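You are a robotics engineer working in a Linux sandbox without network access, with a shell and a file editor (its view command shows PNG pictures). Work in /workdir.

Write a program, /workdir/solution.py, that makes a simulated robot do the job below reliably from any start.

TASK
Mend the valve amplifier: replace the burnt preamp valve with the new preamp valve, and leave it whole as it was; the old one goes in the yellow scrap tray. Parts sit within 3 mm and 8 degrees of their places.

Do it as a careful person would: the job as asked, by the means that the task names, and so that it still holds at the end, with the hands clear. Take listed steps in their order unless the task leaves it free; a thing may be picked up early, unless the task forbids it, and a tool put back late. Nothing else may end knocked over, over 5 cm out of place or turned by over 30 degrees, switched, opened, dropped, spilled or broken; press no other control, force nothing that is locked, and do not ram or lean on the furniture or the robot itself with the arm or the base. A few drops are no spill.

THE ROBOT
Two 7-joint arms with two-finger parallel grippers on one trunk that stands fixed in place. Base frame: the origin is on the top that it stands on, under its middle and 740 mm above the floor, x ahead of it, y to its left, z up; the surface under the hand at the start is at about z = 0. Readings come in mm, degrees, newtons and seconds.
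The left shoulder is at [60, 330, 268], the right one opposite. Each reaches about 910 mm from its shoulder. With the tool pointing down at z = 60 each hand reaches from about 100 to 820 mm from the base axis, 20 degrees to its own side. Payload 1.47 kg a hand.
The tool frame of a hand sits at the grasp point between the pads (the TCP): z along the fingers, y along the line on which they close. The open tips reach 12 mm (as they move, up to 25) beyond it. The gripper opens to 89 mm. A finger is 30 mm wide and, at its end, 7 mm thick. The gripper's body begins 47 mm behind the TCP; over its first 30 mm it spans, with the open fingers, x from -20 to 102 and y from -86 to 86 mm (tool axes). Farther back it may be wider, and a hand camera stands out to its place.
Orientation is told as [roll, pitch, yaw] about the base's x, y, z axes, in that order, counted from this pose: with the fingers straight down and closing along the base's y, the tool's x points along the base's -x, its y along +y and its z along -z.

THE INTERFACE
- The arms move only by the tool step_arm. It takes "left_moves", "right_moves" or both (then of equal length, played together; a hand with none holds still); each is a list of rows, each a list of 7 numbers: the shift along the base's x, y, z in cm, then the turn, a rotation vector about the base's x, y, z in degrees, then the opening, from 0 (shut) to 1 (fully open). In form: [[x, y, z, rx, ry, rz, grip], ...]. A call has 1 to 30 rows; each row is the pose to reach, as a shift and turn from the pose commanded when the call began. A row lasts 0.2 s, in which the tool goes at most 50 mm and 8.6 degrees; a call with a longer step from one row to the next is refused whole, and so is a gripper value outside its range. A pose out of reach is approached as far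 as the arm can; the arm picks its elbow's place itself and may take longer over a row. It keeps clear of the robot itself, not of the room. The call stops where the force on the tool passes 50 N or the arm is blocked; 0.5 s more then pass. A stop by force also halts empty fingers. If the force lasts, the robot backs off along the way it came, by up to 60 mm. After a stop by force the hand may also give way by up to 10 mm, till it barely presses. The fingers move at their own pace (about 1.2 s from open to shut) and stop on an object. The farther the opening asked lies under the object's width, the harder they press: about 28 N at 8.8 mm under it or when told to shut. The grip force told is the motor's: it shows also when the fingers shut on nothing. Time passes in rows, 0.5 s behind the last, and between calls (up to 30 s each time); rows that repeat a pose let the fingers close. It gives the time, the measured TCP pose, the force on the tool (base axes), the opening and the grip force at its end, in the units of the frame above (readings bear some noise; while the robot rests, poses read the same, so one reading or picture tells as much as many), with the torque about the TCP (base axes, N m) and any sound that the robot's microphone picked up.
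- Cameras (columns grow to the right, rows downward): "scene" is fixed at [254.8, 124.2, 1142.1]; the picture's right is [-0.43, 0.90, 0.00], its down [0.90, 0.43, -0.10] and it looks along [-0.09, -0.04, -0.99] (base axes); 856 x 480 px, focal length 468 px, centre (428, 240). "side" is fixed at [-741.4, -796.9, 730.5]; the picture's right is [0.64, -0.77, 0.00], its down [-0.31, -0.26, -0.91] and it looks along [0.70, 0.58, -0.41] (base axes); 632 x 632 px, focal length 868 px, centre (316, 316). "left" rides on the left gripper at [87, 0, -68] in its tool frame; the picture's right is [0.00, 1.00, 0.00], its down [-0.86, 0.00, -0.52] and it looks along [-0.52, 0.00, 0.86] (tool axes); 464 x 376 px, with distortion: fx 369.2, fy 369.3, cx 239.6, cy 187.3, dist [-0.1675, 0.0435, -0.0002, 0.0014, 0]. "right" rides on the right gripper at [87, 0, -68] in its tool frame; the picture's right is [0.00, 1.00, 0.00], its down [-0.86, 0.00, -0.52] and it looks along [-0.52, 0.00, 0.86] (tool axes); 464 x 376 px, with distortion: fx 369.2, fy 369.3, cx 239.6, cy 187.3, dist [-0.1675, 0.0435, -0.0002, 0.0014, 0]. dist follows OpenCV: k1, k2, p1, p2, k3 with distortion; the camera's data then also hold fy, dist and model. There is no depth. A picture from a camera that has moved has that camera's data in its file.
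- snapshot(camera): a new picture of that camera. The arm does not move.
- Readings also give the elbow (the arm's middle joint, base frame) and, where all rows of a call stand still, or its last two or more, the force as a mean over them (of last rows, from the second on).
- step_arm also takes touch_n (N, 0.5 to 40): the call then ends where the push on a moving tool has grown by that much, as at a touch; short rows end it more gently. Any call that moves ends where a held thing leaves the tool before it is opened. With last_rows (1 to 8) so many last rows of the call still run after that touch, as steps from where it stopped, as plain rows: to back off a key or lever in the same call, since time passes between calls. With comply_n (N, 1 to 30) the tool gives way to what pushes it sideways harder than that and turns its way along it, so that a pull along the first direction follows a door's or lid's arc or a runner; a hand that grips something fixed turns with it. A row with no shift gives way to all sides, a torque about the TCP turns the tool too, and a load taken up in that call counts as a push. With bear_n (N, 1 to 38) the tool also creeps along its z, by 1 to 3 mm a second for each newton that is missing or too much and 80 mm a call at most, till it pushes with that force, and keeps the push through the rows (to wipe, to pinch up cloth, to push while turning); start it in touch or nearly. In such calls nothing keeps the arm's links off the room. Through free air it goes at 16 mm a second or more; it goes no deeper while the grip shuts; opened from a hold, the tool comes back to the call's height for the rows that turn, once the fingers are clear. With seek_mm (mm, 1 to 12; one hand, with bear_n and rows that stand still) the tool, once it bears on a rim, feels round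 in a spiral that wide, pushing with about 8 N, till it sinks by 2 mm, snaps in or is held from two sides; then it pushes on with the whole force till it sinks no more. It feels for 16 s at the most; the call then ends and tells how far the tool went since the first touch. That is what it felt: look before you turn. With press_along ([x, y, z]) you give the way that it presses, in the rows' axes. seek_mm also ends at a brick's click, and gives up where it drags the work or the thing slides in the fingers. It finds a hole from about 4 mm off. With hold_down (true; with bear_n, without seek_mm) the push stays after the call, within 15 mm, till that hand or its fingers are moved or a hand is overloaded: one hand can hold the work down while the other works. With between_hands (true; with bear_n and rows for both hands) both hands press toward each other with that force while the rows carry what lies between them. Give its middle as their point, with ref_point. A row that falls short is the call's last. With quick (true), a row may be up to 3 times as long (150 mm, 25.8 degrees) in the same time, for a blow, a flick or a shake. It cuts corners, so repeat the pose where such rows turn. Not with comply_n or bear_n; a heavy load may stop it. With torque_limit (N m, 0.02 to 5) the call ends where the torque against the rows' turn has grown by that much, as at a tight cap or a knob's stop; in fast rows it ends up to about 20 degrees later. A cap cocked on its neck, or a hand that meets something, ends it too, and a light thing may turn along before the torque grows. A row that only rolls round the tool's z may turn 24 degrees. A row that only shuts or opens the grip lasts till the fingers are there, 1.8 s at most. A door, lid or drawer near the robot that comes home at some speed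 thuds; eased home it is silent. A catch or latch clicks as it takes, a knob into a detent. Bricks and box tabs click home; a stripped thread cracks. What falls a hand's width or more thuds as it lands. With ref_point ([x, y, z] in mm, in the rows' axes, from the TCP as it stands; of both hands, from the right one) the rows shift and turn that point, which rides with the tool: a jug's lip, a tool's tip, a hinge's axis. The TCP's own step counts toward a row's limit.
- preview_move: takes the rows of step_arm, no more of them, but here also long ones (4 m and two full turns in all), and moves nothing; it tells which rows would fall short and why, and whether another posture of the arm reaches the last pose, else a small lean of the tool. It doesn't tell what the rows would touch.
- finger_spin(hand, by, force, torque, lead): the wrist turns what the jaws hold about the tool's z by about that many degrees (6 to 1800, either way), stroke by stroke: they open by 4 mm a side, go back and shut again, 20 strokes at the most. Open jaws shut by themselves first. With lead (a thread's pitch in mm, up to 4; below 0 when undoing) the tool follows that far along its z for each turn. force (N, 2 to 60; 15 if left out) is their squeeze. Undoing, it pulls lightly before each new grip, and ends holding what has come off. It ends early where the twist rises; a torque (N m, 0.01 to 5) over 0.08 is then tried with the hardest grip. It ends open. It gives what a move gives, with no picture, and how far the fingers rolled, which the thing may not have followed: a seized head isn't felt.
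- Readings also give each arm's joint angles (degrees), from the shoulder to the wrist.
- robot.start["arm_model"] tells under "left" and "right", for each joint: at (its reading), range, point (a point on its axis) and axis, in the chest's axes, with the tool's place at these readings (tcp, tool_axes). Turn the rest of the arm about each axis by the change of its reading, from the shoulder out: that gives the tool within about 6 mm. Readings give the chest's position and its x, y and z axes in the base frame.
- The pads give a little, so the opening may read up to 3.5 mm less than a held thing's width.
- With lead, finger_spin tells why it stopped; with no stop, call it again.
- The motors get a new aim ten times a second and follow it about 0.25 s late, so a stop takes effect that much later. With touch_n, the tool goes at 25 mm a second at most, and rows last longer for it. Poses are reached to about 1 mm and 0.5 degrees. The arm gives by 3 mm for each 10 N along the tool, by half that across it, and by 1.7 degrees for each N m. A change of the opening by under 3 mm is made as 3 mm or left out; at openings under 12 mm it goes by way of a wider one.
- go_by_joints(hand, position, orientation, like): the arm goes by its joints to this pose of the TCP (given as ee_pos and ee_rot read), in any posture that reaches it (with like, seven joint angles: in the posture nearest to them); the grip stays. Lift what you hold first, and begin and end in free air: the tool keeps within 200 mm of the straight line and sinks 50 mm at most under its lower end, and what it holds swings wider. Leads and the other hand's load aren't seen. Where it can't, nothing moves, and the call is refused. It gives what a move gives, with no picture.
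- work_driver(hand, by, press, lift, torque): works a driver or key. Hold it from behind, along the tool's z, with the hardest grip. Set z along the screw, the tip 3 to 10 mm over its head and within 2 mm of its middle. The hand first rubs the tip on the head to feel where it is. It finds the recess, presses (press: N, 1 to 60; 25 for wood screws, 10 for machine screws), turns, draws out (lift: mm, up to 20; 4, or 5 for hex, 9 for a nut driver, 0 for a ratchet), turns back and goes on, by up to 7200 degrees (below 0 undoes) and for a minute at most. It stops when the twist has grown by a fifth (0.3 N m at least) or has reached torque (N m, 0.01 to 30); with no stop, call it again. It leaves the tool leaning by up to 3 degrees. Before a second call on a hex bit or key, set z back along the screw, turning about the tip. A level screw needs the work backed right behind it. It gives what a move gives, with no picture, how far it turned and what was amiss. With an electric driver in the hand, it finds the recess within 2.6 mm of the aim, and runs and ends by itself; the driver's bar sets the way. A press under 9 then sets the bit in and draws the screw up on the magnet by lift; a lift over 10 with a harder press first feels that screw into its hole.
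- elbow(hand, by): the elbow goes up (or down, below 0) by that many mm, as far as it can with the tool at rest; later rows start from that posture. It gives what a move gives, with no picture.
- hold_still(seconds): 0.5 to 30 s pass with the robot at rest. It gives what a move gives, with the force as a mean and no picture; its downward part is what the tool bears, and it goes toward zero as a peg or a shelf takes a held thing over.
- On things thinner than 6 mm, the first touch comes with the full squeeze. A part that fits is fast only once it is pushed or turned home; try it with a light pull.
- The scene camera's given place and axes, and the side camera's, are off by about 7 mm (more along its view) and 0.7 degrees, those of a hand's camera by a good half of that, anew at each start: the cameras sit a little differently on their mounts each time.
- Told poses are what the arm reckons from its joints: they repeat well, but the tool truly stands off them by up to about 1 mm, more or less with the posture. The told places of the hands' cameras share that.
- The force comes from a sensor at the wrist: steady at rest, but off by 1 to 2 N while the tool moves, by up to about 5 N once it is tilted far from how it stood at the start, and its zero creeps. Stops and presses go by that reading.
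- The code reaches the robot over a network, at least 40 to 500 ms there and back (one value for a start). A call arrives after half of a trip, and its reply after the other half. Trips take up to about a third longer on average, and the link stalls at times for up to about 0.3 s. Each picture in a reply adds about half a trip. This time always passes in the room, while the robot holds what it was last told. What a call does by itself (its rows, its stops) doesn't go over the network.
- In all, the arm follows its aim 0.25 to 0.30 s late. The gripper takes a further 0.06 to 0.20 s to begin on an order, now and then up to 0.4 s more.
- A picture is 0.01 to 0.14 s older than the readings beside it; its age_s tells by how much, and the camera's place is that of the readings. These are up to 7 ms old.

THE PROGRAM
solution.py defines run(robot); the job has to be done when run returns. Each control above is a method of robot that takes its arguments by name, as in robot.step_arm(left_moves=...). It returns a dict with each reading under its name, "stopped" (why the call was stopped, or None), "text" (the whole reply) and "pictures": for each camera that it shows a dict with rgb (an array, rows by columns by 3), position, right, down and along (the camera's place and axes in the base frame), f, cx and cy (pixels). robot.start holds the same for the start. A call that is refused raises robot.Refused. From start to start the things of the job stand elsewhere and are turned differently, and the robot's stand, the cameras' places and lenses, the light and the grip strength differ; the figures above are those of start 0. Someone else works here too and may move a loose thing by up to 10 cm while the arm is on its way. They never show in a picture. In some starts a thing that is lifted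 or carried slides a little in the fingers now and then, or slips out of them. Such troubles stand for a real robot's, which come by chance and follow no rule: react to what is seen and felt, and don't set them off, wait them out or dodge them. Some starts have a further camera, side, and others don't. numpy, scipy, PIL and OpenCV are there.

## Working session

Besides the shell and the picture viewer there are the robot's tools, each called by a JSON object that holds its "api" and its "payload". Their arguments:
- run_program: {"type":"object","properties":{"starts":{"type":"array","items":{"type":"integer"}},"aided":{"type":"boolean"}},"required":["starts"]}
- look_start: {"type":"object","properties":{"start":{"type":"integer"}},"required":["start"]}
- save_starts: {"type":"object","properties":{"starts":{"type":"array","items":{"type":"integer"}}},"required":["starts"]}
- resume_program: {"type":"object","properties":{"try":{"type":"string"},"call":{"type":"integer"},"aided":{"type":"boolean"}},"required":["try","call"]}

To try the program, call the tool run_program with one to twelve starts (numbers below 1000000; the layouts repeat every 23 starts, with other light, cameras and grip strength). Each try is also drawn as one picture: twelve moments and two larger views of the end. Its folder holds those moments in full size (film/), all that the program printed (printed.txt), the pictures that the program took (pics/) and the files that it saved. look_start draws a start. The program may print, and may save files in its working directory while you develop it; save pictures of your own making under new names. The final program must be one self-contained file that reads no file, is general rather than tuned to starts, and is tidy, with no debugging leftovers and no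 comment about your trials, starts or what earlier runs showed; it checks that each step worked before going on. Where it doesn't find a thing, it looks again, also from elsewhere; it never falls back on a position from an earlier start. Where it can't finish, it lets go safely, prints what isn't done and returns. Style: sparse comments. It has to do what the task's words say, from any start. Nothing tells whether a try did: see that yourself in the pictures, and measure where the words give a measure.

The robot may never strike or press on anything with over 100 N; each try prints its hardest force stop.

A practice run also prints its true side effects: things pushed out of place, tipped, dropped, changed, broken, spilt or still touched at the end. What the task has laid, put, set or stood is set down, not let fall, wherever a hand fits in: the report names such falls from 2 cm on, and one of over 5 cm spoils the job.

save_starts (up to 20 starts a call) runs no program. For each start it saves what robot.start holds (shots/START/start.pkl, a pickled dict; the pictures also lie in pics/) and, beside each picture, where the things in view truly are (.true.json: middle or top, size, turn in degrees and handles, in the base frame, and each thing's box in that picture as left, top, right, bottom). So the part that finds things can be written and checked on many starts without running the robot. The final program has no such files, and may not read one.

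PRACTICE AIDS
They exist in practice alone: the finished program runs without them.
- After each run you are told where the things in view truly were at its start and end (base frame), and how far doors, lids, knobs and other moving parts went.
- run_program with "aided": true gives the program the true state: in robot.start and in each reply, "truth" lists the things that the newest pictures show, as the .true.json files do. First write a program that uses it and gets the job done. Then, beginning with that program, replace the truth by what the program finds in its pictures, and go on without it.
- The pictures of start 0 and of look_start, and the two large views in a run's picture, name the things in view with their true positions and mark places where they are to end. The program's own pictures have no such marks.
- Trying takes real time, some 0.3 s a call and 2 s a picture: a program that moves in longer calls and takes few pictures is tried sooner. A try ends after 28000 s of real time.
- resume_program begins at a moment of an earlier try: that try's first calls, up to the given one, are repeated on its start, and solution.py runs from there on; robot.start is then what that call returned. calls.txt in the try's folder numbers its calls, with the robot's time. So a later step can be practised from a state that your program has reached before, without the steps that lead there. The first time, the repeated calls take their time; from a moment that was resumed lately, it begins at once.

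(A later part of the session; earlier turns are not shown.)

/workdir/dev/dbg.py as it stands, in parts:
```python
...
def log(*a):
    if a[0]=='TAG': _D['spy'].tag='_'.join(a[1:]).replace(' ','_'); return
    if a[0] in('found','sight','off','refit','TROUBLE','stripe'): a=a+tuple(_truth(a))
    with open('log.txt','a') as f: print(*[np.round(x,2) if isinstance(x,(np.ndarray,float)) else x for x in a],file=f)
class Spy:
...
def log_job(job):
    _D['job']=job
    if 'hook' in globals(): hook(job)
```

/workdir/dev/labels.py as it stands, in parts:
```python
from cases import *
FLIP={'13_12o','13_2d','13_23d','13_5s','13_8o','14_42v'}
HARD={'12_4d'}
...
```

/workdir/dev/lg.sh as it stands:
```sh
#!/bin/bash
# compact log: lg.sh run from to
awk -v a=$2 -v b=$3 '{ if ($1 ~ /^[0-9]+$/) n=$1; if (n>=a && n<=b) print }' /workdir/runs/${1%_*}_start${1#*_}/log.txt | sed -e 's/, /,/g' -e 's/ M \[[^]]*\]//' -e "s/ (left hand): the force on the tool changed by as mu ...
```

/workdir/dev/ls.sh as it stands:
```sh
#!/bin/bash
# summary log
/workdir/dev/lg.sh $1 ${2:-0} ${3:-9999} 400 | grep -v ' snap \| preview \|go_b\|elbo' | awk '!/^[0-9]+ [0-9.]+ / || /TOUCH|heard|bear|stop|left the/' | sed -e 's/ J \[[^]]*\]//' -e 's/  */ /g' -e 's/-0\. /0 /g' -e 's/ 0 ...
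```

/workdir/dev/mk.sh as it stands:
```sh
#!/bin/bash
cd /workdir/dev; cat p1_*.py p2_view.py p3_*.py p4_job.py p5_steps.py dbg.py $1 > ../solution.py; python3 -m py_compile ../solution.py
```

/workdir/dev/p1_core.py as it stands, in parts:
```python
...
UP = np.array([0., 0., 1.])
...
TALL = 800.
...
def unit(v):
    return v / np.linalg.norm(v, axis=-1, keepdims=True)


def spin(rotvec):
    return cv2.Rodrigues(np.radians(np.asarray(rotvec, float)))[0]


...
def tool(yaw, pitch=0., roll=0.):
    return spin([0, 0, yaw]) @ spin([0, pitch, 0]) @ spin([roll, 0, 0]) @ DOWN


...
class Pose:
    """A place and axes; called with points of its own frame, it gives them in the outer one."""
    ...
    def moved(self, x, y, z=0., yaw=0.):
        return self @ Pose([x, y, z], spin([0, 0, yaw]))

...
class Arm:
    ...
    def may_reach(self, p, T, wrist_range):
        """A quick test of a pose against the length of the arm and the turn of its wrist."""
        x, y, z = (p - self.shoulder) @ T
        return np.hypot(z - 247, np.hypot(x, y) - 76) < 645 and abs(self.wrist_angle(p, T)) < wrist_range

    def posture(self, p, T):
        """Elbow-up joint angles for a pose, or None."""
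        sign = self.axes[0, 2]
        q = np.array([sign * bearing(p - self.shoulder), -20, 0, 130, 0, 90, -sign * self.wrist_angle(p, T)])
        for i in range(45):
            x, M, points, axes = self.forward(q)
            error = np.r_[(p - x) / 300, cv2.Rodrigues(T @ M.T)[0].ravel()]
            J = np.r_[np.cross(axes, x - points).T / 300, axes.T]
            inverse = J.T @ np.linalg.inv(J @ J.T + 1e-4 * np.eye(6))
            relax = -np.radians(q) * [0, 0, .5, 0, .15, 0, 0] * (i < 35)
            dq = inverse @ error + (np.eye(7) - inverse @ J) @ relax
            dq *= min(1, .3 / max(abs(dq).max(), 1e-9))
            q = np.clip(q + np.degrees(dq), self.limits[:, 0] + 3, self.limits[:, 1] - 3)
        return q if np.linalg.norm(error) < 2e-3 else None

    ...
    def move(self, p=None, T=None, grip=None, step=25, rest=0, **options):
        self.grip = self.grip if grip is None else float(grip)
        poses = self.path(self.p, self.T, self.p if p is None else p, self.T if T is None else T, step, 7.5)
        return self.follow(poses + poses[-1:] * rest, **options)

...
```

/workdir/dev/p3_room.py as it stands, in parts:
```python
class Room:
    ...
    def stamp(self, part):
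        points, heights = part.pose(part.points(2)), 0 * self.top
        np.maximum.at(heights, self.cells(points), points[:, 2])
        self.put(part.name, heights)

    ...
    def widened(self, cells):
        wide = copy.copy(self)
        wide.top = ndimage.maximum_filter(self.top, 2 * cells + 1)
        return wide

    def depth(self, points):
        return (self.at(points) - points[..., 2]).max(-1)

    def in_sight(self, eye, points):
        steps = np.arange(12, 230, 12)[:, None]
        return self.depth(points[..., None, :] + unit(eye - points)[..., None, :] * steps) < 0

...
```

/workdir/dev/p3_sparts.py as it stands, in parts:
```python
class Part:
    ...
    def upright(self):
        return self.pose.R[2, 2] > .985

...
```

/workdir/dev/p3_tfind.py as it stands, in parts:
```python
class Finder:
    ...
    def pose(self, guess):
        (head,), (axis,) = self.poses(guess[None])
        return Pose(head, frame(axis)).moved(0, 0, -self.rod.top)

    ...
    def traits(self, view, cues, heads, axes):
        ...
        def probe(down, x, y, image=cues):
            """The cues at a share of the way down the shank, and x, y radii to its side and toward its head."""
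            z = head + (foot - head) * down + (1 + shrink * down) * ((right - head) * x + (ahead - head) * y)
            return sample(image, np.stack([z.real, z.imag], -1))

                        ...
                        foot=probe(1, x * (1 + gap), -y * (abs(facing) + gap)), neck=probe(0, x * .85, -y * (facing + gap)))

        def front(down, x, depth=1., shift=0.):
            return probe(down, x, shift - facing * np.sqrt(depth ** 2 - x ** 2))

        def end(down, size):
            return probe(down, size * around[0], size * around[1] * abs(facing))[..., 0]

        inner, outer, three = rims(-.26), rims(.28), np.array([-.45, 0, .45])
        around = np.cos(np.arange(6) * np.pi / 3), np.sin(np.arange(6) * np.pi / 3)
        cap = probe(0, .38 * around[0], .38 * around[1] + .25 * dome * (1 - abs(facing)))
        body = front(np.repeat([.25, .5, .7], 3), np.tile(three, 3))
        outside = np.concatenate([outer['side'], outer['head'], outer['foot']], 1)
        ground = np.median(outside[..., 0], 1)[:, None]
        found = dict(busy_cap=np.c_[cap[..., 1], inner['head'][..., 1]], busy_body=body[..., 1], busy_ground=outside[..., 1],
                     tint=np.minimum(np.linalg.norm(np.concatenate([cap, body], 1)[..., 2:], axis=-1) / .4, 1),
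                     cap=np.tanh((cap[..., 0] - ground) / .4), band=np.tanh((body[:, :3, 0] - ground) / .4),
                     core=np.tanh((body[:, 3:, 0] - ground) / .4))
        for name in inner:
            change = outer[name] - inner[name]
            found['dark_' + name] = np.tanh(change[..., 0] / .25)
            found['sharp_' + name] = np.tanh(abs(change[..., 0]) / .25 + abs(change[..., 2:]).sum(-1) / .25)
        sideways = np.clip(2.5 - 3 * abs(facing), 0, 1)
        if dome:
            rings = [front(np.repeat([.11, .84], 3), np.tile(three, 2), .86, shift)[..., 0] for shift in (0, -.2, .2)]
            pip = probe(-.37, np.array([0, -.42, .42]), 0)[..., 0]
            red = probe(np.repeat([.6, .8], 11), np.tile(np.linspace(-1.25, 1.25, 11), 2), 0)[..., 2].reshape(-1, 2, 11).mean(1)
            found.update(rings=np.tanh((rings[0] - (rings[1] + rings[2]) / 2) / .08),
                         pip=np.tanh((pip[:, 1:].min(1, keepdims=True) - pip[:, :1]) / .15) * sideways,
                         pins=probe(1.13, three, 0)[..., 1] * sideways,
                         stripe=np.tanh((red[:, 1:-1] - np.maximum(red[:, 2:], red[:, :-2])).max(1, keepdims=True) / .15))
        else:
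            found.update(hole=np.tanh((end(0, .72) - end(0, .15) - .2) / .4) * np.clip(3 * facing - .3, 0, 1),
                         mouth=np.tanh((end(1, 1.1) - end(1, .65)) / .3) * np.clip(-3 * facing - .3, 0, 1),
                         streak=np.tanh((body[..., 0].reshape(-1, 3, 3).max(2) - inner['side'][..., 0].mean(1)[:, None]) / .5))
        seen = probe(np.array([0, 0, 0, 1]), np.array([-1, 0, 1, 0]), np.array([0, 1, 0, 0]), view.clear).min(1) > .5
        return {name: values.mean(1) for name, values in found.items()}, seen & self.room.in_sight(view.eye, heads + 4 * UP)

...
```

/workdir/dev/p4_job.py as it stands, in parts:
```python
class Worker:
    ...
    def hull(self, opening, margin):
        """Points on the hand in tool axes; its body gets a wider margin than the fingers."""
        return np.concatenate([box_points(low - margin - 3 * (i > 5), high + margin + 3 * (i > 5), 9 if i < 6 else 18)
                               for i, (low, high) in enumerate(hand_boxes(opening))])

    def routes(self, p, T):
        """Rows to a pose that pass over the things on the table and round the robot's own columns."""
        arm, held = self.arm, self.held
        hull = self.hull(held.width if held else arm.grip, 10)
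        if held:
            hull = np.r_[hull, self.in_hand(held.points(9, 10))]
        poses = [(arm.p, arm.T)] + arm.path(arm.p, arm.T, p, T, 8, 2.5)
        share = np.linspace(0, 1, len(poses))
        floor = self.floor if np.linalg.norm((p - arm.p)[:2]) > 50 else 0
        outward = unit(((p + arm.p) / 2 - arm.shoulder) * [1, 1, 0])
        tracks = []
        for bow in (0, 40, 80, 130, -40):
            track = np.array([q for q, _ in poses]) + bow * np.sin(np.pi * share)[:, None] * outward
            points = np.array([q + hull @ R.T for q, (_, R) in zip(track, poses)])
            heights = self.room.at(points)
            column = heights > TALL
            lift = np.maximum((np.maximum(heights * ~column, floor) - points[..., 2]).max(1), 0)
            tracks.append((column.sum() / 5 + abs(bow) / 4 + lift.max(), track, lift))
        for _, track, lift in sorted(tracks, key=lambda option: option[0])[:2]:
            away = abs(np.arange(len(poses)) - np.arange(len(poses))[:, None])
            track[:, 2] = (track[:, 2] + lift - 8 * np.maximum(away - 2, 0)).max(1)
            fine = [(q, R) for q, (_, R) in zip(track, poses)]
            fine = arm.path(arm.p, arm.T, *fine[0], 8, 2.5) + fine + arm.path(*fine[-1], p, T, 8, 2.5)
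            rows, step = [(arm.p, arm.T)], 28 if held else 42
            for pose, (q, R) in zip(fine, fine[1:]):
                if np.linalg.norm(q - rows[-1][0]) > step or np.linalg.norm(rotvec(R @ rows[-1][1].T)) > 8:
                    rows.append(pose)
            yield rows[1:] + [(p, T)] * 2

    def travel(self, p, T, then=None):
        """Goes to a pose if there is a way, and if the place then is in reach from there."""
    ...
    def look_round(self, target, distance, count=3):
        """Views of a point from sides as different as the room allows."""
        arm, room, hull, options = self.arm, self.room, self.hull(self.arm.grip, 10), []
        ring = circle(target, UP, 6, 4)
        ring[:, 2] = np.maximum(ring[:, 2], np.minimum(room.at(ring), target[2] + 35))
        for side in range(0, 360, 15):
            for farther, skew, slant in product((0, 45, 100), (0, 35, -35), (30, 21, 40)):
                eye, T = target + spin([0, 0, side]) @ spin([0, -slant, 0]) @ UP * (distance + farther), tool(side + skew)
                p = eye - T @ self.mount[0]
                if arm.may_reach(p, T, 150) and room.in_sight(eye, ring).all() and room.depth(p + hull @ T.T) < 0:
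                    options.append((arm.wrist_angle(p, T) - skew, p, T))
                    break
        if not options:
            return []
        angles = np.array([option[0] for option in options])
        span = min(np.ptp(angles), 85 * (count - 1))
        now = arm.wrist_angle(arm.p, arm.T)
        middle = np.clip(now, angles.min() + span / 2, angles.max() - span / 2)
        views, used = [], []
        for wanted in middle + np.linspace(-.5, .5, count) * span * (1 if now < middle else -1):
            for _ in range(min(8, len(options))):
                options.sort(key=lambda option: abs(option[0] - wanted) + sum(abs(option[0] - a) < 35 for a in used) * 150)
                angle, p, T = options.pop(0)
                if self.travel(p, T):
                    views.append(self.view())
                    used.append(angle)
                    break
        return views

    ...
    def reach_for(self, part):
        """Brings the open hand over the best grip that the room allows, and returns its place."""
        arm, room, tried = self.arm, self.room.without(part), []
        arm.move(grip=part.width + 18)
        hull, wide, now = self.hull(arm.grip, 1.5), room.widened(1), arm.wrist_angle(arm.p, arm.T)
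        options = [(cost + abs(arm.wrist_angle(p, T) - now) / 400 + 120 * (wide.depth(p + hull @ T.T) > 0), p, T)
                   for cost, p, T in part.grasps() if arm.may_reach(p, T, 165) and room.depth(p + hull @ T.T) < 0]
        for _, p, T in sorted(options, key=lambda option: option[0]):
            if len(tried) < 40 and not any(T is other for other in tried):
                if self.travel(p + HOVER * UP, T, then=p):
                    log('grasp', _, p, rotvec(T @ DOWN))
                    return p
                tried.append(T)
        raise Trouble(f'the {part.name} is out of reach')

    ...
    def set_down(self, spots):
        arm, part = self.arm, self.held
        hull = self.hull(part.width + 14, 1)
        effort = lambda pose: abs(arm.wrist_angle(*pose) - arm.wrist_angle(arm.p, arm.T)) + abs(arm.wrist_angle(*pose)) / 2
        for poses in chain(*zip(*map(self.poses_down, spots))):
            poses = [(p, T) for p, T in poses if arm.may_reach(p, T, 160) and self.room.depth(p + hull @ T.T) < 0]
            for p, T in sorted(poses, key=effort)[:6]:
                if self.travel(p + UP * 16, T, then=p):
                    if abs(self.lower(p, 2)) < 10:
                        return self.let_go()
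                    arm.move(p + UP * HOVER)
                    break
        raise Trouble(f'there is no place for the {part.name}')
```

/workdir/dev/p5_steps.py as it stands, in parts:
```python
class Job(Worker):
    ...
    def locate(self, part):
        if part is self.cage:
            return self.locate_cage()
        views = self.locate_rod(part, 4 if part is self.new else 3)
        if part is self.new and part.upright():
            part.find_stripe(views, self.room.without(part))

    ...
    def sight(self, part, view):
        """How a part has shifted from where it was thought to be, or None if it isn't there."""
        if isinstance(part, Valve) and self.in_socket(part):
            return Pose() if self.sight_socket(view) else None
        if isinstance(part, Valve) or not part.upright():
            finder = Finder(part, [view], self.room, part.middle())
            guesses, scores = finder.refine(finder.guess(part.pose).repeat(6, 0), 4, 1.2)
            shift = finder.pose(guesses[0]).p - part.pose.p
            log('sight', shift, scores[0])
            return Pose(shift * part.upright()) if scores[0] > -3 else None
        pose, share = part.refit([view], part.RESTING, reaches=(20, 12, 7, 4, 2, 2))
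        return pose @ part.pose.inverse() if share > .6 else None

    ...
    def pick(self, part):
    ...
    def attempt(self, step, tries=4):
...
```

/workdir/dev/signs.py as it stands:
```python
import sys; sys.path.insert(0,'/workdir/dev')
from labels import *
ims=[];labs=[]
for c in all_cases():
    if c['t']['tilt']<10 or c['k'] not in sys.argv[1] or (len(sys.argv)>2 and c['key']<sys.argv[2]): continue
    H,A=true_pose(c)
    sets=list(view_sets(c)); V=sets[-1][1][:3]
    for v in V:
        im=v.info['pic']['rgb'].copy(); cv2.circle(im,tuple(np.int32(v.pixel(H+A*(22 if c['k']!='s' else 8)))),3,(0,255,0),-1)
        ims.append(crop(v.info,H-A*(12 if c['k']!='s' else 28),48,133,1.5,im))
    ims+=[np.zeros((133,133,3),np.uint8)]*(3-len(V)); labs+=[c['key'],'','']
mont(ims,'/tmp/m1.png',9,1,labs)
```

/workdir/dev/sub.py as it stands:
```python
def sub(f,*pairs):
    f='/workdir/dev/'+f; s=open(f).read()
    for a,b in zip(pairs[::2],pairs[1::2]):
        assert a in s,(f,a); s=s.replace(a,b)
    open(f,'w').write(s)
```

View /tmp/m1.png

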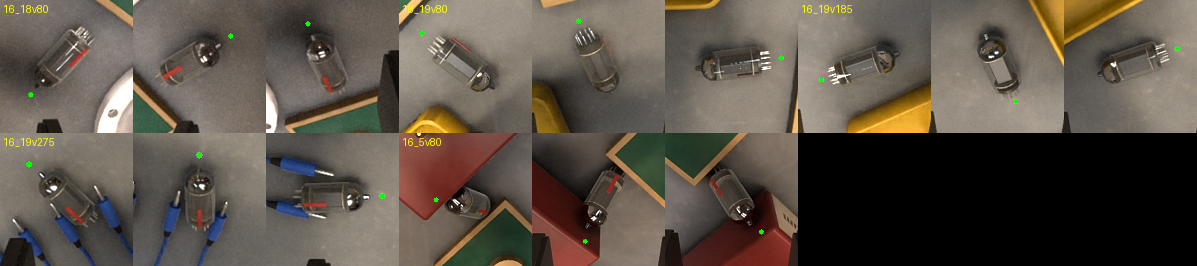

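```bash
cd /workdir && dev/ls.sh 016_19 78 345 180; dev/lg.sh 016_19 150 184 230 | grep -v preview | tail -22
```

```text
lead [ 207.03 -237.32 0 10.11 90. ] 2.57
lead [ 208.35 -238.71 0 7.43 90. ] 3.64
found [ 207.56 -238.98 0 5.4 90. ] 1.33 | T [195.0,-240.0,10.0] 97.0 90
sight [-5.91 4.43 0 ] -8.09 | T [248.0,-241.0,11.0] 81.0 90
lead [ 260.17 -240.74 0 -7.23 90. ] -0.14
found [ 259.95 -242.5 0 -8.78 90. ] -1.42 | T [248.0,-241.0,11.0] 81.0 90
lead [ 229.61 -237.92 0 169.88 90. ] 0.88
found [ 231.1 -238.16 0 167.8 90. ] 0.67 | T [248.0,-241.0,11.0] 81.0 90
sight [0.88 1.55 0 ] 4.25 | T [248.0,-241.0,11.0] 81.0 90
269 229.2 [323.3,-178.3,35.8] [-0.2,68.1,20.0] F [0.1,-0.2,2.3] w 21.1 {'touch_n': 2} ['the left wrist leant on something,up to 6 N',"stopped in row 6 TOUCH
found [ 337.11 -174.54 0 196.9 90. ] 3.08 | T [349.0,-173.0,11.0] 106.0 90
sight [-0.39 -6.89 0 ] -1.9 | T [349.0,-173.0,11.0] 106.0 90
296 269.4 [322.9,-179.8,31.4] [-0.2,68.0,19.7] F [0.0,0.1,1.8] w 21.1 {'touch_n': 2} ['the left forearm leant on something,up to 10 N',"stopped in row 9 TOUCH
found [ 304.26 -187.1 0 -9.46 0 ] 0.85 | T [303.0,-186.0,27.0] 107.0 0
stripe [0. 0 0. 0.61] 52 | T [303.0,-186.0,27.0] 107.0 0
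sight [-3.34 0.57 0 ] 2.38 | T [303.0,-186.0,27.0] 107.0 0
stripe [0.85] 352 | T [303.0,-186.0,27.0] 107.0 0
refit new valve 1 [ 1.74 0 0. 0 0 0.04] 0.83 | T [303.0,-186.0,27.0] 107.0 0
refit socket 1 [-0.01 -0.3 0 0 0. 0 ] 1.0 | T [135.0,76.0,132.0] -90.0 0
stripe [0.98] 0 | T [135.0,76.0,132.0] -90.0 0
refit new valve 1 [0 0 0.07 0 0 -0.74] 0.92 | T [135.0,76.0,132.0] -90.0 0
327 311.9 [136.8,76.1,117.4] [0.1,0.1,7.3] F [0.5,0.6,0.3] w 20.9 {'touch_n': 4} ["stopped in row 5 TOUCH
328 314.7 [136.8,75.8,110.1] [0.5,0.2,7.2] F [-2.3,9.5,18.9] w 20.9 {'bear_n': 18} ['heard: snap']
stripe [0.83] 358 | T [135.0,76.0,89.0] -91.0 0
refit new valve 1 [0 0 0.81 0 0. 0.24] 1.0 | T [135.0,76.0,89.0] -91.0 0
off [0 0 0.81] -1.76 1.0 | T [135.0,76.0,89.0] -91.0 0
refit shield 1 [ 0.58 0.18 0 0 0 0 ] 0.89 | T [268.0,240.0,29.0] -30.0 0
refit shield 1 [ 0.76 0 0 0 0. 0 ] 0.91 | T [268.0,240.0,29.0] -30.0 0
160 131.8 [213.7,-219.4,277.0] [0.0,0.1,15.1] F [-0.1,0.1,-0.2] w 50.9 J [71,18,4,84,-1,76,-89]  
161 snap new_valve_far
163 134.3 [175.2,-165.9,253.5] [-0.1,-0.1,-29.8] F [-0.2,-0.1,-0.1] w 50.9 J [67,6,10,104,-1,68,-131]  
164 snap new_valve_far
lead [ 208.35 -238.71    0.      7.43   90.  ] 3.64
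166 138.1 [232.6,-191.9,126.2] [0.2,0.0,-39.8] F [0.1,0.7,-0.2] w 50.9 J [65,21,7,106,-3,52,-145]  
167 snap new_valve_near
169 140.0 [176.4,-234.5,126.6] [-0.1,-0.1,-15.1] F [0.1,0.0,-0.1] w 50.9 J [73,26,5,99,-3,54,-114]  
170 snap new_valve_near
172 144.1 [195.3,-232.1,140.7] [0.0,0.0,89.8] F [0.0,0.4,-0.2] w 50.9 J [83,25,-8,97,4,57,-16]  
173 snap new_valve_near
175 147.9 [216.7,-240.6,126.4] [-0.1,-0.2,179.8] F [0.0,0.2,-0.1] w 50.9 J [93,31,-23,94,14,57,65]  
176 snap new_valve_near
found [ 207.56 -238.98    0.      5.4    90.  ] 1.33 | T [195.0,-240.0,10.0] 97.0 90
177 153.1 [216.8,-240.6,126.4] [-0.1,-0.2,-179.8] F [-0.1,0.1,-0.1] w 38.9 J [93,31,-23,94,14,57,65]  
179 154.9 [198.7,-239.8,74.3] [0.0,-21.9,-174.5] F [-0.1,0.3,-0.1] w 38.9 J [81,38,-16,91,35,63,54]  
180 snap new_valve_over
sight [-5.91  4.43  0.  ] -8.09 | T [248.0,-241.0,11.0] 81.0 90
181 156.3 [199.1,-239.2,134.6] [0.1,-21.9,-174.4] F [0.0,0.1,0.0] w 38.9 J [81,33,-16,89,32,69,58]  
182 157.3 [198.9,-239.3,133.6] [0.1,-21.9,-174.5] F [0.1,0.2,-0.2] w 50.9 J [81,33,-16,89,32,69,58]  
184 159.9 [148.1,-139.4,239.3] [0.2,-0.1,-125.2] F [0.0,0.2,0.0] w 50.9 J [102,1,-23,114,0,64,133]  
```

```bash
cd /workdir/dev && python3 - <<'E'
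from sub import sub
sub('p1_core.py','''    def posture(self''','''    def forearm(self, p, T):
        """Points under and beside the wrist and the forearm, with the elbow up."""
        wrist = p - 247 * T[:, 2]
        span, back = np.linalg.norm(self.shoulder - wrist), unit(self.shoulder - wrist)
        along = np.clip((span ** 2 + 400 ** 2 - 298 ** 2) / (2 * span), -400, 400)
        toward_elbow = along * back + np.sqrt(400 ** 2 - along ** 2) * unit(UP - back[2] * back)
        skin = np.array([[0, 0, -75], *product((-55, 55), (-55, 55), [-40])])
        return (wrist + np.linspace(0, .7, 8)[:, None, None] * toward_elbow + skin).reshape(-1, 3)

    def posture(self''')
sub('p4_job.py','''    def routes(self''','''    def forearm_lift(self, p, T):
        points = self.arm.forearm(p, T)
        heights = self.room.at(points)
        return (heights * (heights < TALL) - points[:, 2]).max()

    def fits(self, p, T, hull, room, wrist_range=160):
        return self.arm.may_reach(p, T, wrist_range) and room.depth(p + hull @ T.T) < 0 and self.forearm_lift(p, T) < 0

    def routes(self''',
'''            lift = np.maximum((np.maximum(heights * ~column, floor) - points[..., 2]).max(1), 0)
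''','''            lift = np.maximum((np.maximum(heights * ~column, floor) - points[..., 2]).max(1), 0)
            lift = np.maximum(lift, [self.forearm_lift(q, R) for q, (_, R) in zip(track, poses)])
''',"if arm.may_reach(p, T, 150) and room.in_sight(eye, ring).all() and room.depth(p + hull @ T.T) < 0:","if self.fits(p, T, hull, room, 150) and room.in_sight(eye, ring).all():",
"if arm.may_reach(p, T, 165) and room.depth(p + hull @ T.T) < 0]","if self.fits(p, T, hull, room, 165)]",
"if arm.may_reach(p, T, 160) and self.room.depth(p + hull @ T.T) < 0]","if self.fits(p, T, hull, self.room)]")
sub('p5_steps.py','''            shift = finder.pose(guesses[0]).p - part.pose.p
            log('sight', shift, scores[0])
            return Pose(shift * part.upright()) if scores[0] > -3 else None
''','''            log('sight', finder.pose(guesses[0]).p - part.pose.p, scores[0])
            return Pose() if scores[0] > -3 else None
''')
sub('p3_tfind.py','''        inner, outer, three''','''        def comb(down):
            """How much more the light changes across the axis than along it."""
            light = probe(np.repeat([down - .05, down + .05], 9), np.tile(np.linspace(-.6, .6, 9), 2), 0)[..., 0].reshape(-1, 2, 9)
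            return np.tanh((abs(np.diff(light, axis=2)).mean(1) - abs(np.diff(light, axis=1))[:, 0, 1:]) / .1)

        inner, outer, three''',
'''                         pins=probe(1.13, three, 0)[..., 1] * sideways,
''','''                         pins=comb(1.13) * sideways, comb_cap=comb(-.14) * sideways, busy_pins=probe(1.13, three, 0)[..., 1] * sideways,
                         busy_pip=(pip[:, :1, 1] - pip[:, 1:, 1]) * sideways, busy_beyond=probe(1.37, three, 0)[..., 1] * sideways,
                         dark_plate=np.tanh((front(.02, three)[..., 0] - front(-.1, three)[..., 0]) / .3) * sideways,
                         bright_pins=np.tanh((probe(1.13, three, 0)[..., 0] - probe(.94, three, 0)[..., 0]) / .3) * sideways,
''',"pip = probe(-.37, np.array([0, -.42, .42]), 0)[..., 0]","pip = probe(-.37, np.array([0, -.55, .55]), 0)",
"pip=np.tanh((pip[:, 1:].min(1, keepdims=True) - pip[:, :1]) / .15) * sideways","pip=np.tanh((pip[:, 1:, 0].min(1, keepdims=True) - pip[:, :1, 0]) / .15) * sideways")
sub('labels.py',"'14_42v'}","'14_42v','16_19v80','16_19v185'}")
E
cat > a4.py <<'E'

def run(robot):
    robot=Spy(robot); job=Job(robot); log_job(job); job.troubled=False; arm=job.arm
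    seed=int(robot.start['pictures']['left']['rgb'].sum()); rng=np.random.default_rng(seed)
    job.attempt(job.survey)
    def drop(part):
        for i in range(60):
            goal=np.array([rng.uniform(130,340),rng.uniform(-330,330),0])
            if job.room.widened(8).at(goal)<30 and np.linalg.norm(goal[:2]-[60,330])>240 and np.linalg.norm(goal[:2]-[60,-330])>150:
                a=rng.uniform(0,6.28); T=spin(np.r_[np.cos(a),np.sin(a),0]*rng.uniform(25,35))@tool(rng.uniform(-100,100)+110)
                if job.fits(goal+UP*90,T,job.hull(40,5),job.room) and job.travel(goal+UP*90,T): break
        arm.move(grip=part.width+10); arm.move(rest=4); job.held=None; part.lost=True; part.pose=Pose(arm.pos*[1,1,0]); arm.move(arm.p+UP*100)
    def play(part,n):
        for i in range(n):
            if not job.attempt(lambda:(job.pick(part),drop(part)),1): return
        job.attempt(lambda:job.locate(part),1)
    job.places_round=lambda p:[p]
    play(job.new,3)
    if job.attempt(job.take_cage_off,2):
        job.old.pose=job.socket.pose.moved(0,0,2); job.room.stamp(job.old)
        play(job.shield,2); play(job.old,1)
E
./mk.sh a4.py
```

```text
(no output)
```

{"api": "run_program", "payload": {"starts": [60,61,62,63,64,65,66,67], "aided": true}}

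```text
start 60: the program ran to its end; ended at 349 s after 218 calls; force stops 0; side effects: none; picture: runs/019_start60/film.png
truly, at the start (base frame, mm): new preamp valve middle [117.0, -235.0, 39.0], turned 1.0 degrees; power valve middle [135.0, 20.0, 100.0], turned -90.0 degrees; rectifier valve middle [135.0, -36.0, 96.0], turned -90.0 degrees; valve shield middle [135.0, 76.0, 89.0], turned -90.0 degrees; valve cage middle [135.0, 20.0, 115.0], turned -90.0 degrees; yellow scrap tray top [265.0, -332.0, 4.0], turned 90.0 degrees; amplifier leaflet middle [447.0, 83.0, 133.0], turned -87.0 degrees; blue harness lead middle [449.0, -169.0, 2.0]; blue mini plug middle [374.0, -152.0, 5.0], turned 90.0 degrees; yellow scrap tray middle [265.0, -332.0, 13.0], turned -90.0 degrees; blue mini plug middle [374.0, -188.0, 5.0], turned 90.0 degrees; blue mini plug middle [374.0, -258.0, 5.0], turned 90.0 degrees; blue mini plug middle [374.0, -222.0, 5.0], turned 90.0 degrees; blue mini plug middle [374.0, -292.0, 5.0], turned 90.0 degrees; blue mini plug middle [374.0, -328.0, 5.0], turned 90.0 degrees; valve amplifier middle [158.0, 20.0, 59.0], turned -90.0 degrees
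truly, at the end (base frame, mm): new preamp valve middle [318.0, -11.0, 11.0], turned 78.0 degrees; power valve middle [135.0, 20.0, 100.0], turned -90.0 degrees; rectifier valve middle [135.0, -36.0, 96.0], turned -90.0 degrees; valve shield middle [239.0, -181.0, 29.0], turned 11.0 degrees; valve cage middle [289.0, 493.0, 55.0], turned -91.0 degrees; burnt preamp valve middle [290.0, -131.0, 11.0], turned 45.0 degrees; yellow scrap tray top [265.0, -332.0, 4.0], turned 90.0 degrees; blue mini plug middle [374.0, -152.0, 5.0], turned 90.0 degrees; valve amplifier middle [158.0, 20.0, 59.0], turned -90.0 degrees; blue mini plug middle [374.0, -188.0, 5.0], turned 90.0 degrees; amplifier leaflet middle [447.0, 83.0, 133.0], turned -87.0 degrees; blue mini plug middle [374.0, -222.0, 5.0], turned 90.0 degrees; blue harness lead middle [449.0, -169.0, 2.0]; blue mini plug middle [374.0, -258.0, 5.0], turned 90.0 degrees; spare valve board middle [113.0, -206.0, 11.0], turned -97.0 degrees; blue harness lead middle [449.0, -239.0, 2.0]
Trouble: the new valve is out of reach.
Trouble: the shield is nowhere to be seen.

start 61: the program ran to its end; ended at 323 s after 213 calls; force stops 0; side effects: none; picture: runs/019_start61/film.png
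truly, at the start (base frame, mm): new preamp valve middle [104.0, -179.0, 39.0], turned -86.0 degrees; valve cage middle [135.0, 20.0, 115.0], turned -90.0 degrees; yellow scrap tray top [265.0, -332.0, 4.0], turned 90.0 degrees; blue mini plug middle [374.0, -258.0, 5.0], turned 90.0 degrees; blue mini plug middle [374.0, -222.0, 5.0], turned 90.0 degrees; blue mini plug middle [374.0, -292.0, 5.0], turned 90.0 degrees; blue mini plug middle [374.0, -188.0, 5.0], turned 90.0 degrees; blue mini plug middle [374.0, -328.0, 5.0], turned 90.0 degrees; blue harness lead middle [449.0, -239.0, 2.0]; blue harness lead middle [449.0, -309.0, 2.0]; blue mini plug middle [374.0, -152.0, 5.0], turned 90.0 degrees; blue harness lead middle [449.0, -169.0, 2.0]; yellow scrap tray middle [265.0, -332.0, 13.0], turned -90.0 degrees; amplifier leaflet middle [466.0, 103.0, 133.0], turned -92.0 degrees; spare valve board middle [109.0, -214.0, 11.0], turned -80.0 degrees
truly, at the end (base frame, mm): new preamp valve middle [243.0, -146.0, 11.0], turned -20.0 degrees; power valve middle [135.0, 20.0, 100.0], turned -90.0 degrees; rectifier valve middle [135.0, -36.0, 96.0], turned -90.0 degrees; valve shield middle [337.0, -12.0, 13.0], turned -42.0 degrees; valve cage middle [288.0, 492.0, 55.0], turned -90.0 degrees; burnt preamp valve middle [277.0, -5.0, 10.0], turned 33.0 degrees; yellow scrap tray top [265.0, -332.0, 4.0], turned 90.0 degrees; valve amplifier middle [158.0, 20.0, 59.0], turned -90.0 degrees; blue mini plug middle [374.0, -152.0, 5.0], turned 90.0 degrees; amplifier leaflet middle [466.0, 103.0, 133.0], turned -92.0 degrees; blue mini plug middle [374.0, -188.0, 5.0], turned 90.0 degrees; blue mini plug middle [374.0, -222.0, 5.0], turned 90.0 degrees; blue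 harness lead middle [449.0, -169.0, 2.0]; blue mini plug middle [374.0, -258.0, 5.0], turned 90.0 degrees; spare valve board middle [109.0, -214.0, 11.0], turned -80.0 degrees; blue harness lead middle [449.0, -239.0, 2.0]
Trouble: the new valve is nowhere to be seen.
Trouble: the shield is nowhere to be seen.

start 62: the program ran to its end; ended at 323 s after 199 calls; force stops 0; side effects: none; picture: runs/019_start62/film.png
truly, at the start (base frame, mm): new preamp valve middle [156.0, -268.0, 27.0], turned -16.0 degrees; valve cage middle [135.0, 20.0, 115.0], turned -90.0 degrees; yellow scrap tray top [265.0, -332.0, 4.0], turned 90.0 degrees; blue mini plug middle [374.0, -292.0, 5.0], turned 90.0 degrees; blue mini plug middle [374.0, -328.0, 5.0], turned 90.0 degrees; blue mini plug middle [374.0, -258.0, 5.0], turned 90.0 degrees; blue mini plug middle [374.0, -222.0, 5.0], turned 90.0 degrees; yellow scrap tray middle [265.0, -332.0, 13.0], turned -90.0 degrees; blue harness lead middle [449.0, -309.0, 2.0]; blue mini plug middle [374.0, -188.0, 5.0], turned 90.0 degrees; blue harness lead middle [449.0, -239.0, 2.0]; blue mini plug middle [374.0, -152.0, 5.0], turned 90.0 degrees; amplifier leaflet middle [456.0, 192.0, 133.0], turned -95.0 degrees; blue harness lead middle [449.0, -169.0, 2.0]; spare valve board middle [100.0, -210.0, 11.0], turned -90.0 degrees
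truly, at the end (base frame, mm): new preamp valve middle [341.0, -265.0, 11.0], turned -166.0 degrees; power valve middle [135.0, 20.0, 100.0], turned -90.0 degrees; rectifier valve middle [135.0, -36.0, 96.0], turned -90.0 degrees; valve shield middle [376.0, -53.0, 13.0], turned -129.0 degrees; valve cage middle [294.0, 483.0, 55.0], turned -90.0 degrees; burnt preamp valve middle [196.0, -196.0, 11.0], turned 49.0 degrees; yellow scrap tray top [265.0, -332.0, 4.0], turned 90.0 degrees; blue mini plug middle [374.0, -152.0, 5.0], turned 90.0 degrees; blue mini plug middle [374.0, -188.0, 5.0], turned 90.0 degrees; spare valve board middle [100.0, -210.0, 11.0], turned -90.0 degrees; blue mini plug middle [374.0, -222.0, 5.0], turned 90.0 degrees; blue mini plug middle [374.0, -258.0, 5.0], turned 90.0 degrees; yellow scrap tray middle [265.0, -332.0, 13.0], turned -90.0 degrees; valve amplifier middle [158.0, 20.0, 59.0], turned -90.0 degrees; blue mini plug middle [374.0, -292.0, 5.0], turned 90.0 degrees; blue mini plug middle [374.0, -328.0, 5.0], turned 90.0 degrees
Trouble: the new valve is out of reach.
Trouble: the shield is nowhere to be seen.

start 63: the program ran to its end; ended at 299 s after 204 calls; force stops 0; side effects: none; picture: runs/019_start63/film.png
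truly, at the start (base frame, mm): new preamp valve middle [131.0, -238.0, 39.0], turned 111.0 degrees; power valve middle [135.0, 20.0, 100.0], turned -90.0 degrees; rectifier valve middle [135.0, -36.0, 96.0], turned -90.0 degrees; valve shield middle [135.0, 76.0, 89.0], turned -90.0 degrees; valve cage middle [135.0, 20.0, 115.0], turned -90.0 degrees; yellow scrap tray top [265.0, -332.0, 4.0], turned 90.0 degrees; amplifier leaflet middle [445.0, 134.0, 133.0], turned -94.0 degrees; valve amplifier middle [158.0, 20.0, 59.0], turned -90.0 degrees; blue mini plug middle [374.0, -152.0, 5.0], turned 90.0 degrees; blue mini plug middle [374.0, -292.0, 5.0], turned 90.0 degrees; blue mini plug middle [374.0, -328.0, 5.0], turned 90.0 degrees; blue mini plug middle [374.0, -258.0, 5.0], turned 90.0 degrees; blue mini plug middle [374.0, -222.0, 5.0], turned 90.0 degrees; yellow scrap tray middle [265.0, -332.0, 13.0], turned -90.0 degrees; blue harness lead middle [449.0, -169.0, 2.0]; blue harness lead middle [449.0, -309.0, 2.0]
truly, at the end (base frame, mm): new preamp valve middle [285.0, -247.0, 11.0], turned 80.0 degrees; power valve middle [135.0, 20.0, 100.0], turned -90.0 degrees; rectifier valve middle [135.0, -36.0, 96.0], turned -90.0 degrees; valve shield middle [221.0, -318.0, 17.0], turned 5.0 degrees; valve cage middle [295.0, 484.0, 55.0], turned -90.0 degrees; burnt preamp valve middle [135.0, 76.0, 89.0], turned -90.0 degrees; yellow scrap tray top [265.0, -332.0, 4.0], turned 90.0 degrees; yellow scrap tray middle [265.0, -332.0, 13.0], turned -90.0 degrees; spare valve board middle [116.0, -203.0, 11.0], turned -80.0 degrees; blue mini plug middle [374.0, -328.0, 5.0], turned 90.0 degrees; blue mini plug middle [374.0, -292.0, 5.0], turned 90.0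 degrees; blue mini plug middle [374.0, -258.0, 5.0], turned 90.0 degrees; blue mini plug middle [374.0, -222.0, 5.0], turned 90.0 degrees; blue mini plug middle [374.0, -188.0, 5.0], turned 90.0 degrees; blue mini plug middle [374.0, -152.0, 5.0], turned 90.0 degrees; blue harness lead middle [449.0, -309.0, 2.0]
Trouble: the new valve is out of reach.
Trouble: the arm was stopped on its way.
Trouble: the socket is out of reach.

start 64: the program ran to its end; ended at 194 s after 133 calls; force stops 0; side effects: none; picture: runs/019_start64/film.png
truly, at the start (base frame, mm): new preamp valve middle [35.0, -217.0, 10.0], turned 95.0 degrees; power valve middle [135.0, 20.0, 100.0], turned -90.0 degrees; rectifier valve middle [135.0, -36.0, 96.0], turned -90.0 degrees; valve shield middle [135.0, 76.0, 89.0], turned -90.0 degrees; valve cage middle [135.0, 20.0, 115.0], turned -90.0 degrees; yellow scrap tray top [265.0, -332.0, 4.0], turned 90.0 degrees; amplifier leaflet middle [447.0, 123.0, 133.0], turned -94.0 degrees; valve amplifier middle [158.0, 20.0, 59.0], turned -90.0 degrees; blue mini plug middle [374.0, -258.0, 5.0], turned 90.0 degrees; blue mini plug middle [374.0, -222.0, 5.0], turned 90.0 degrees; blue mini plug middle [374.0, -292.0, 5.0], turned 90.0 degrees; yellow scrap tray middle [265.0, -332.0, 13.0], turned -90.0 degrees; blue mini plug middle [374.0, -188.0, 5.0], turned 90.0 degrees; blue mini plug middle [374.0, -328.0, 5.0], turned 90.0 degrees; blue mini plug middle [374.0, -152.0, 5.0], turned 90.0 degrees; blue harness lead middle [449.0, -239.0, 2.0]
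truly, at the end (base frame, mm): new preamp valve middle [35.0, -217.0, 10.0], turned 95.0 degrees; power valve middle [135.0, 20.0, 100.0], turned -90.0 degrees; rectifier valve middle [135.0, -36.0, 96.0], turned -90.0 degrees; valve shield middle [222.0, -137.0, 13.0], turned 103.0 degrees; valve cage middle [294.0, 483.0, 55.0], turned -90.0 degrees; burnt preamp valve middle [291.0, -194.0, 11.0], turned -165.0 degrees; yellow scrap tray top [265.0, -332.0, 4.0], turned 90.0 degrees; blue mini plug middle [374.0, -222.0, 5.0], turned 90.0 degrees; blue mini plug middle [374.0, -188.0, 5.0], turned 90.0 degrees; blue mini plug middle [374.0, -258.0, 5.0], turned 90.0 degrees; blue mini plug middle [374.0, -152.0, 5.0], turned 90.0 degrees; blue mini plug middle [374.0, -292.0, 5.0], turned 90.0 degrees; yellow scrap tray middle [265.0, -332.0, 13.0], turned -90.0 degrees; blue mini plug middle [374.0, -328.0, 5.0], turned 90.0 degrees; blue harness lead middle [449.0, -239.0, 2.0]; blue harness lead middle [449.0, -169.0, 2.0]
Trouble: the new valve is out of reach.
Trouble: the shield is out of reach.

start 65: the program ran to its end; ended at 315 s after 229 calls; force stops 0; side effects: none; picture: runs/019_start65/film.png
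truly, at the start (base frame, mm): new preamp valve middle [195.0, -240.0, 10.0], turned 97.0 degrees; power valve middle [135.0, 20.0, 100.0], turned -90.0 degrees; rectifier valve middle [135.0, -36.0, 96.0], turned -90.0 degrees; valve cage middle [135.0, 20.0, 115.0], turned -90.0 degrees; yellow scrap tray top [265.0, -332.0, 4.0], turned 90.0 degrees; amplifier leaflet middle [444.0, 84.0, 133.0], turned -87.0 degrees; blue mini plug middle [374.0, -328.0, 5.0], turned 90.0 degrees; blue mini plug middle [374.0, -292.0, 5.0], turned 90.0 degrees; yellow scrap tray middle [265.0, -332.0, 13.0], turned -90.0 degrees; blue mini plug middle [374.0, -258.0, 5.0], turned 90.0 degrees; blue harness lead middle [449.0, -310.0, 2.0]; blue mini plug middle [374.0, -222.0, 5.0], turned 90.0 degrees; blue harness lead middle [449.0, -240.0, 2.0]; blue mini plug middle [374.0, -188.0, 5.0], turned 90.0 degrees; blue mini plug middle [374.0, -152.0, 5.0], turned 90.0 degrees; valve amplifier middle [158.0, 20.0, 59.0], turned -90.0 degrees
truly, at the end (base frame, mm): new preamp valve middle [192.0, -223.0, 11.0], turned 100.0 degrees; power valve middle [135.0, 20.0, 100.0], turned -90.0 degrees; rectifier valve middle [135.0, -36.0, 96.0], turned -90.0 degrees; valve shield middle [146.0, -237.0, 25.0], turned 45.0 degrees; valve cage middle [294.0, 483.0, 55.0], turned -90.0 degrees; burnt preamp valve middle [135.0, 76.0, 89.0], turned -90.0 degrees; yellow scrap tray top [265.0, -332.0, 4.0], turned 90.0 degrees; valve amplifier middle [158.0, 20.0, 59.0], turned -90.0 degrees; spare valve board middle [101.0, -213.0, 11.0], turned -91.0 degrees; blue mini plug middle [374.0, -152.0, 5.0], turned 90.0 degrees; blue mini plug middle [374.0, -188.0, 5.0], turned 90.0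 degrees; blue mini plug middle [374.0, -222.0, 5.0], turned 90.0 degrees; amplifier leaflet middle [444.0, 84.0, 133.0], turned -87.0 degrees; blue mini plug middle [374.0, -258.0, 5.0], turned 90.0 degrees; yellow scrap tray middle [265.0, -332.0, 13.0], turned -90.0 degrees
Trouble: the new valve is nowhere to be seen.
Trouble: the burnt valve is not where it was seen.

start 66: the program ran to its end; ended at 442 s after 264 calls; force stops 0; side effects: none; picture: runs/019_start66/film.png
truly, at the start (base frame, mm): new preamp valve middle [108.0, -210.0, 27.0], turned 6.0 degrees; power valve middle [135.0, 70.0, 100.0], turned -90.0 degrees; rectifier valve middle [135.0, 14.0, 96.0], turned -90.0 degrees; valve shield middle [135.0, 126.0, 89.0], turned -90.0 degrees; valve cage middle [135.0, 70.0, 115.0], turned -90.0 degrees; yellow scrap tray top [265.0, -282.0, 4.0], turned 90.0 degrees; amplifier leaflet middle [444.0, 186.0, 133.0], turned -93.0 degrees; blue mini plug middle [374.0, -172.0, 5.0], turned 90.0 degrees; blue mini plug middle [374.0, -208.0, 5.0], turned 90.0 degrees; blue mini plug middle [374.0, -138.0, 5.0], turned 90.0 degrees; blue mini plug middle [374.0, -242.0, 5.0], turned 90.0 degrees; blue mini plug middle [374.0, -102.0, 5.0], turned 90.0 degrees; blue mini plug middle [374.0, -278.0, 5.0], turned 90.0 degrees; blue harness lead middle [449.0, -189.0, 2.0]; yellow scrap tray middle [265.0, -282.0, 13.0], turned -90.0 degrees; blue harness lead middle [449.0, -119.0, 2.0]
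truly, at the end (base frame, mm): new preamp valve middle [326.0, -91.0, 11.0], turned -69.0 degrees; power valve middle [135.0, 70.0, 100.0], turned -90.0 degrees; rectifier valve middle [135.0, 14.0, 96.0], turned -90.0 degrees; valve shield middle [246.0, -108.0, 13.0], turned -75.0 degrees; valve cage middle [274.0, 514.0, 55.0], turned -90.0 degrees; burnt preamp valve middle [263.0, -310.0, 15.0], turned -108.0 degrees; yellow scrap tray top [265.0, -282.0, 4.0], turned 90.0 degrees; yellow scrap tray middle [265.0, -282.0, 13.0], turned -90.0 degrees; blue mini plug middle [374.0, -278.0, 5.0], turned 90.0 degrees; blue mini plug middle [374.0, -242.0, 5.0], turned 90.0 degrees; blue mini plug middle [374.0, -208.0, 5.0], turned 90.0 degrees; blue mini plug middle [374.0, -172.0, 5.0], turned 90.0 degrees; blue mini plug middle [374.0, -138.0, 5.0], turned 90.0 degrees; blue harness lead middle [449.0, -259.0, 2.0]; blue harness lead middle [449.0, -189.0, 2.0]; blue mini plug middle [374.0, -102.0, 5.0], turned 90.0 degrees
Trouble: the burnt valve is nowhere to be seen.

start 67: the program ran to its end; ended at 357 s after 179 calls; force stops 0; side effects: none; picture: runs/019_start67/film.png
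truly, at the start (base frame, mm): new preamp valve middle [146.0, -201.0, 39.0], turned 45.0 degrees; power valve middle [135.0, 20.0, 100.0], turned -90.0 degrees; rectifier valve middle [135.0, -36.0, 96.0], turned -90.0 degrees; valve shield middle [135.0, 76.0, 89.0], turned -90.0 degrees; valve cage middle [135.0, 20.0, 115.0], turned -90.0 degrees; yellow scrap tray top [265.0, -332.0, 4.0], turned 90.0 degrees; blue mini plug middle [374.0, -292.0, 5.0], turned 90.0 degrees; blue mini plug middle [374.0, -258.0, 5.0], turned 90.0 degrees; blue mini plug middle [374.0, -328.0, 5.0], turned 90.0 degrees; blue mini plug middle [374.0, -222.0, 5.0], turned 90.0 degrees; blue mini plug middle [374.0, -188.0, 5.0], turned 90.0 degrees; blue harness lead middle [449.0, -309.0, 2.0]; yellow scrap tray middle [265.0, -332.0, 13.0], turned -90.0 degrees; amplifier leaflet middle [464.0, 131.0, 133.0], turned -85.0 degrees; blue harness lead middle [449.0, -239.0, 2.0]; blue mini plug middle [374.0, -152.0, 5.0], turned 90.0 degrees
truly, at the end (base frame, mm): new preamp valve middle [255.0, -90.0, 11.0], turned 22.0 degrees; power valve middle [135.0, 20.0, 100.0], turned -90.0 degrees; rectifier valve middle [135.0, -36.0, 96.0], turned -90.0 degrees; valve shield middle [325.0, -121.0, 13.0], turned -81.0 degrees; valve cage middle [294.0, 483.0, 55.0], turned -90.0 degrees; burnt preamp valve middle [219.0, -167.0, 11.0], turned 133.0 degrees; yellow scrap tray top [265.0, -332.0, 4.0], turned 90.0 degrees; spare valve board middle [110.0, -197.0, 11.0], turned -89.0 degrees; blue mini plug middle [374.0, -152.0, 5.0], turned 90.0 degrees; yellow scrap tray middle [265.0, -332.0, 13.0], turned -90.0 degrees; valve amplifier middle [158.0, 20.0, 59.0], turned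 -90.0 degrees; blue mini plug middle [374.0, -258.0, 5.0], turned 90.0 degrees; blue mini plug middle [374.0, -292.0, 5.0], turned 90.0 degrees; blue mini plug middle [374.0, -328.0, 5.0], turned 90.0 degrees; blue harness lead middle [449.0, -169.0, 2.0]; blue harness lead middle [449.0, -239.0, 2.0]
Trouble: the new valve is out of reach.
Trouble: the shield is nowhere to be seen.
```

```bash
cd /workdir; for n in 60 62 63 64 67; do echo == $n; dev/lg.sh 019_$n 0 999 400 | grep -B7 'TROUBLE.*\(reach\|stopped\)' | grep -v 'snap\|^--' | sed -e 's/ F \[[^]]*\]//' -e 's/left hand would fall short: row [0-9,]*//' -e 's/  */ /g' | cut -c1-190 | tail -9; done; grep -h -o "'[^']*leant[^']*'" runs/019*/log.txt; cd dev; python3 signs.py v 19
```

```text
== 60
76 117.5 [299.0,-23.7,121.3] [0.1,0.0,44.8] w 50.9 J [64,0,-8,135,0,44,-79] ['head pan,tilt: [-10.5,66.7]']
79 120.3 [308.5,52.9,122.1] [0.0,0.0,5.0] w 50.9 J [60,-9,-12,146,-3,43,-124] ['head pan,tilt: [-10.5,66.7]']
found [305.05 -8.15 0. 171.07 90. ] 3.92 | T [318.0,-11.0,11.0] 78.0 90
81 127.3 [308.5,52.7,122.1] [0.0,0.0,5.0] w 38.9 J [60,-9,-12,145,-3,43,-124] ['head pan,tilt: [-10.5,66.7]']
TROUBLE the new valve is out of reach | T [318.0,-11.0,11.0] 78.0 90
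== 62
84 128.5 [327.1,-278.1,126.5] [-0.2,0.1,60.1] w 50.4 J [61,44,7,69,-6,66,-50] ['head pan,tilt: [-0.2,69.2]']
87 132.5 [323.0,-253.4,126.7] [-0.1,-0.2,-15.0] w 50.4 J [51,40,20,78,-15,63,-120] ['head pan,tilt: [-0.2,69.2]']
found [ 345.34 -275.82 0. 287.13 90. ] 1.95 | T [341.0,-265.0,11.0] -166.0 90
89 141.0 [323.1,-253.4,126.7] [-0.1,-0.2,-14.9] w 38.4 J [51,40,20,78,-15,63,-120] ['head pan,tilt: [-0.2,69.2]']
TROUBLE the new valve is out of reach | T [341.0,-265.0,11.0] -166.0 90
== 63
100 140.8 [134.7,20.2,276.2] [0.0,-0.1,90.0] w 12.0 J [110,-35,-27,137,-16,76,2] ['heard: pop']
102 146.1 [293.8,482.4,176.3] [0.1,0.1,90.0] w 0.0 J [55,-97,-56,149,-63,113,-62] ['stopped in row 22 (left hand): the held thing left the tool; the commanded pose is now the measured one']
TROUBLE the arm was stopped on its way | T [276.0,442.0,55.0] -89.0 0
200 293.0 [207.6,-332.4,138.4] [0.1,0.2,44.7] w 55.6 J [69,49,14,60,-11,71,-52] 
found [ 218.45 -289.66 4. 93.66 90. ] -0.04 | T [221.0,-318.0,17.0] 5.0 90
202 298.8 [207.5,-332.3,138.2] [0.1,0.2,44.8] w 34.4 J [69,49,14,60,-11,71,-52] 
203 preview (row 1: the arm would meet the other arm; short by
204 preview (row 1: the arm would meet the other arm; short by
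TROUBLE the socket is out of reach | T [221.0,-318.0,17.0] 5.0 90
== 64
found [ 24.11 -217.73 0. 185.32 90. ] 1.59 | T [35.0,-217.0,10.0] 95.0 90
34 49.6 [73.1,-170.4,127.6] [0.0,-0.2,-40.0] w 38.9 J [56,15,33,118,-11,49,-123] 
TROUBLE the new valve is out of reach | T [35.0,-217.0,10.0] 95.0 90
92 134.3 [230.5,-133.1,144.3] [0.0,0.0,30.0] w 55.6 J [34,12,37,119,-9,51,-73] 
94 elbo l t 135.4 [230.5,-133.3,144.4] [-0.1,0.0,30.0] w 55.6 J [34,12,37,118,-9,51,-73] {'by': 120} ['left hand out of reach,approached as far as the arm can: row 1']
96 138.9 [234.3,-153.8,129.8] [-0.1,0.0,120.0] w 55.6 J [46,16,25,114,-9,50,16] 
found [ 251.36 -131.42 0. 8.42 90. ] 0.9 | T [222.0,-137.0,13.0] 103.0 90
98 143.6 [234.3,-153.8,129.8] [-0.1,0.0,120.0] w 43.5 J [46,16,25,114,-9,50,16] 
TROUBLE the shield is out of reach | T [222.0,-137.0,13.0] 103.0 90
== 67
66 133.5 [263.0,-135.6,101.2] [0.1,-0.1,104.9] w 50.8 J [71,16,-5,118,2,45,-10] 
69 138.5 [269.7,-90.9,121.5] [0.0,0.1,-164.7] w 50.8 J [80,8,-17,125,3,46,76] 
found [247.91 -79.52 0. 113.95 90. ] 2.66 | T [255.0,-90.0,11.0] 22.0 90
71 145.1 [269.8,-90.9,121.4] [0.0,0.1,-164.8] w 38.8 J [80,8,-17,125,3,46,76] 
TROUBLE the new valve is out of reach | T [255.0,-90.0,11.0] 22.0 90
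```

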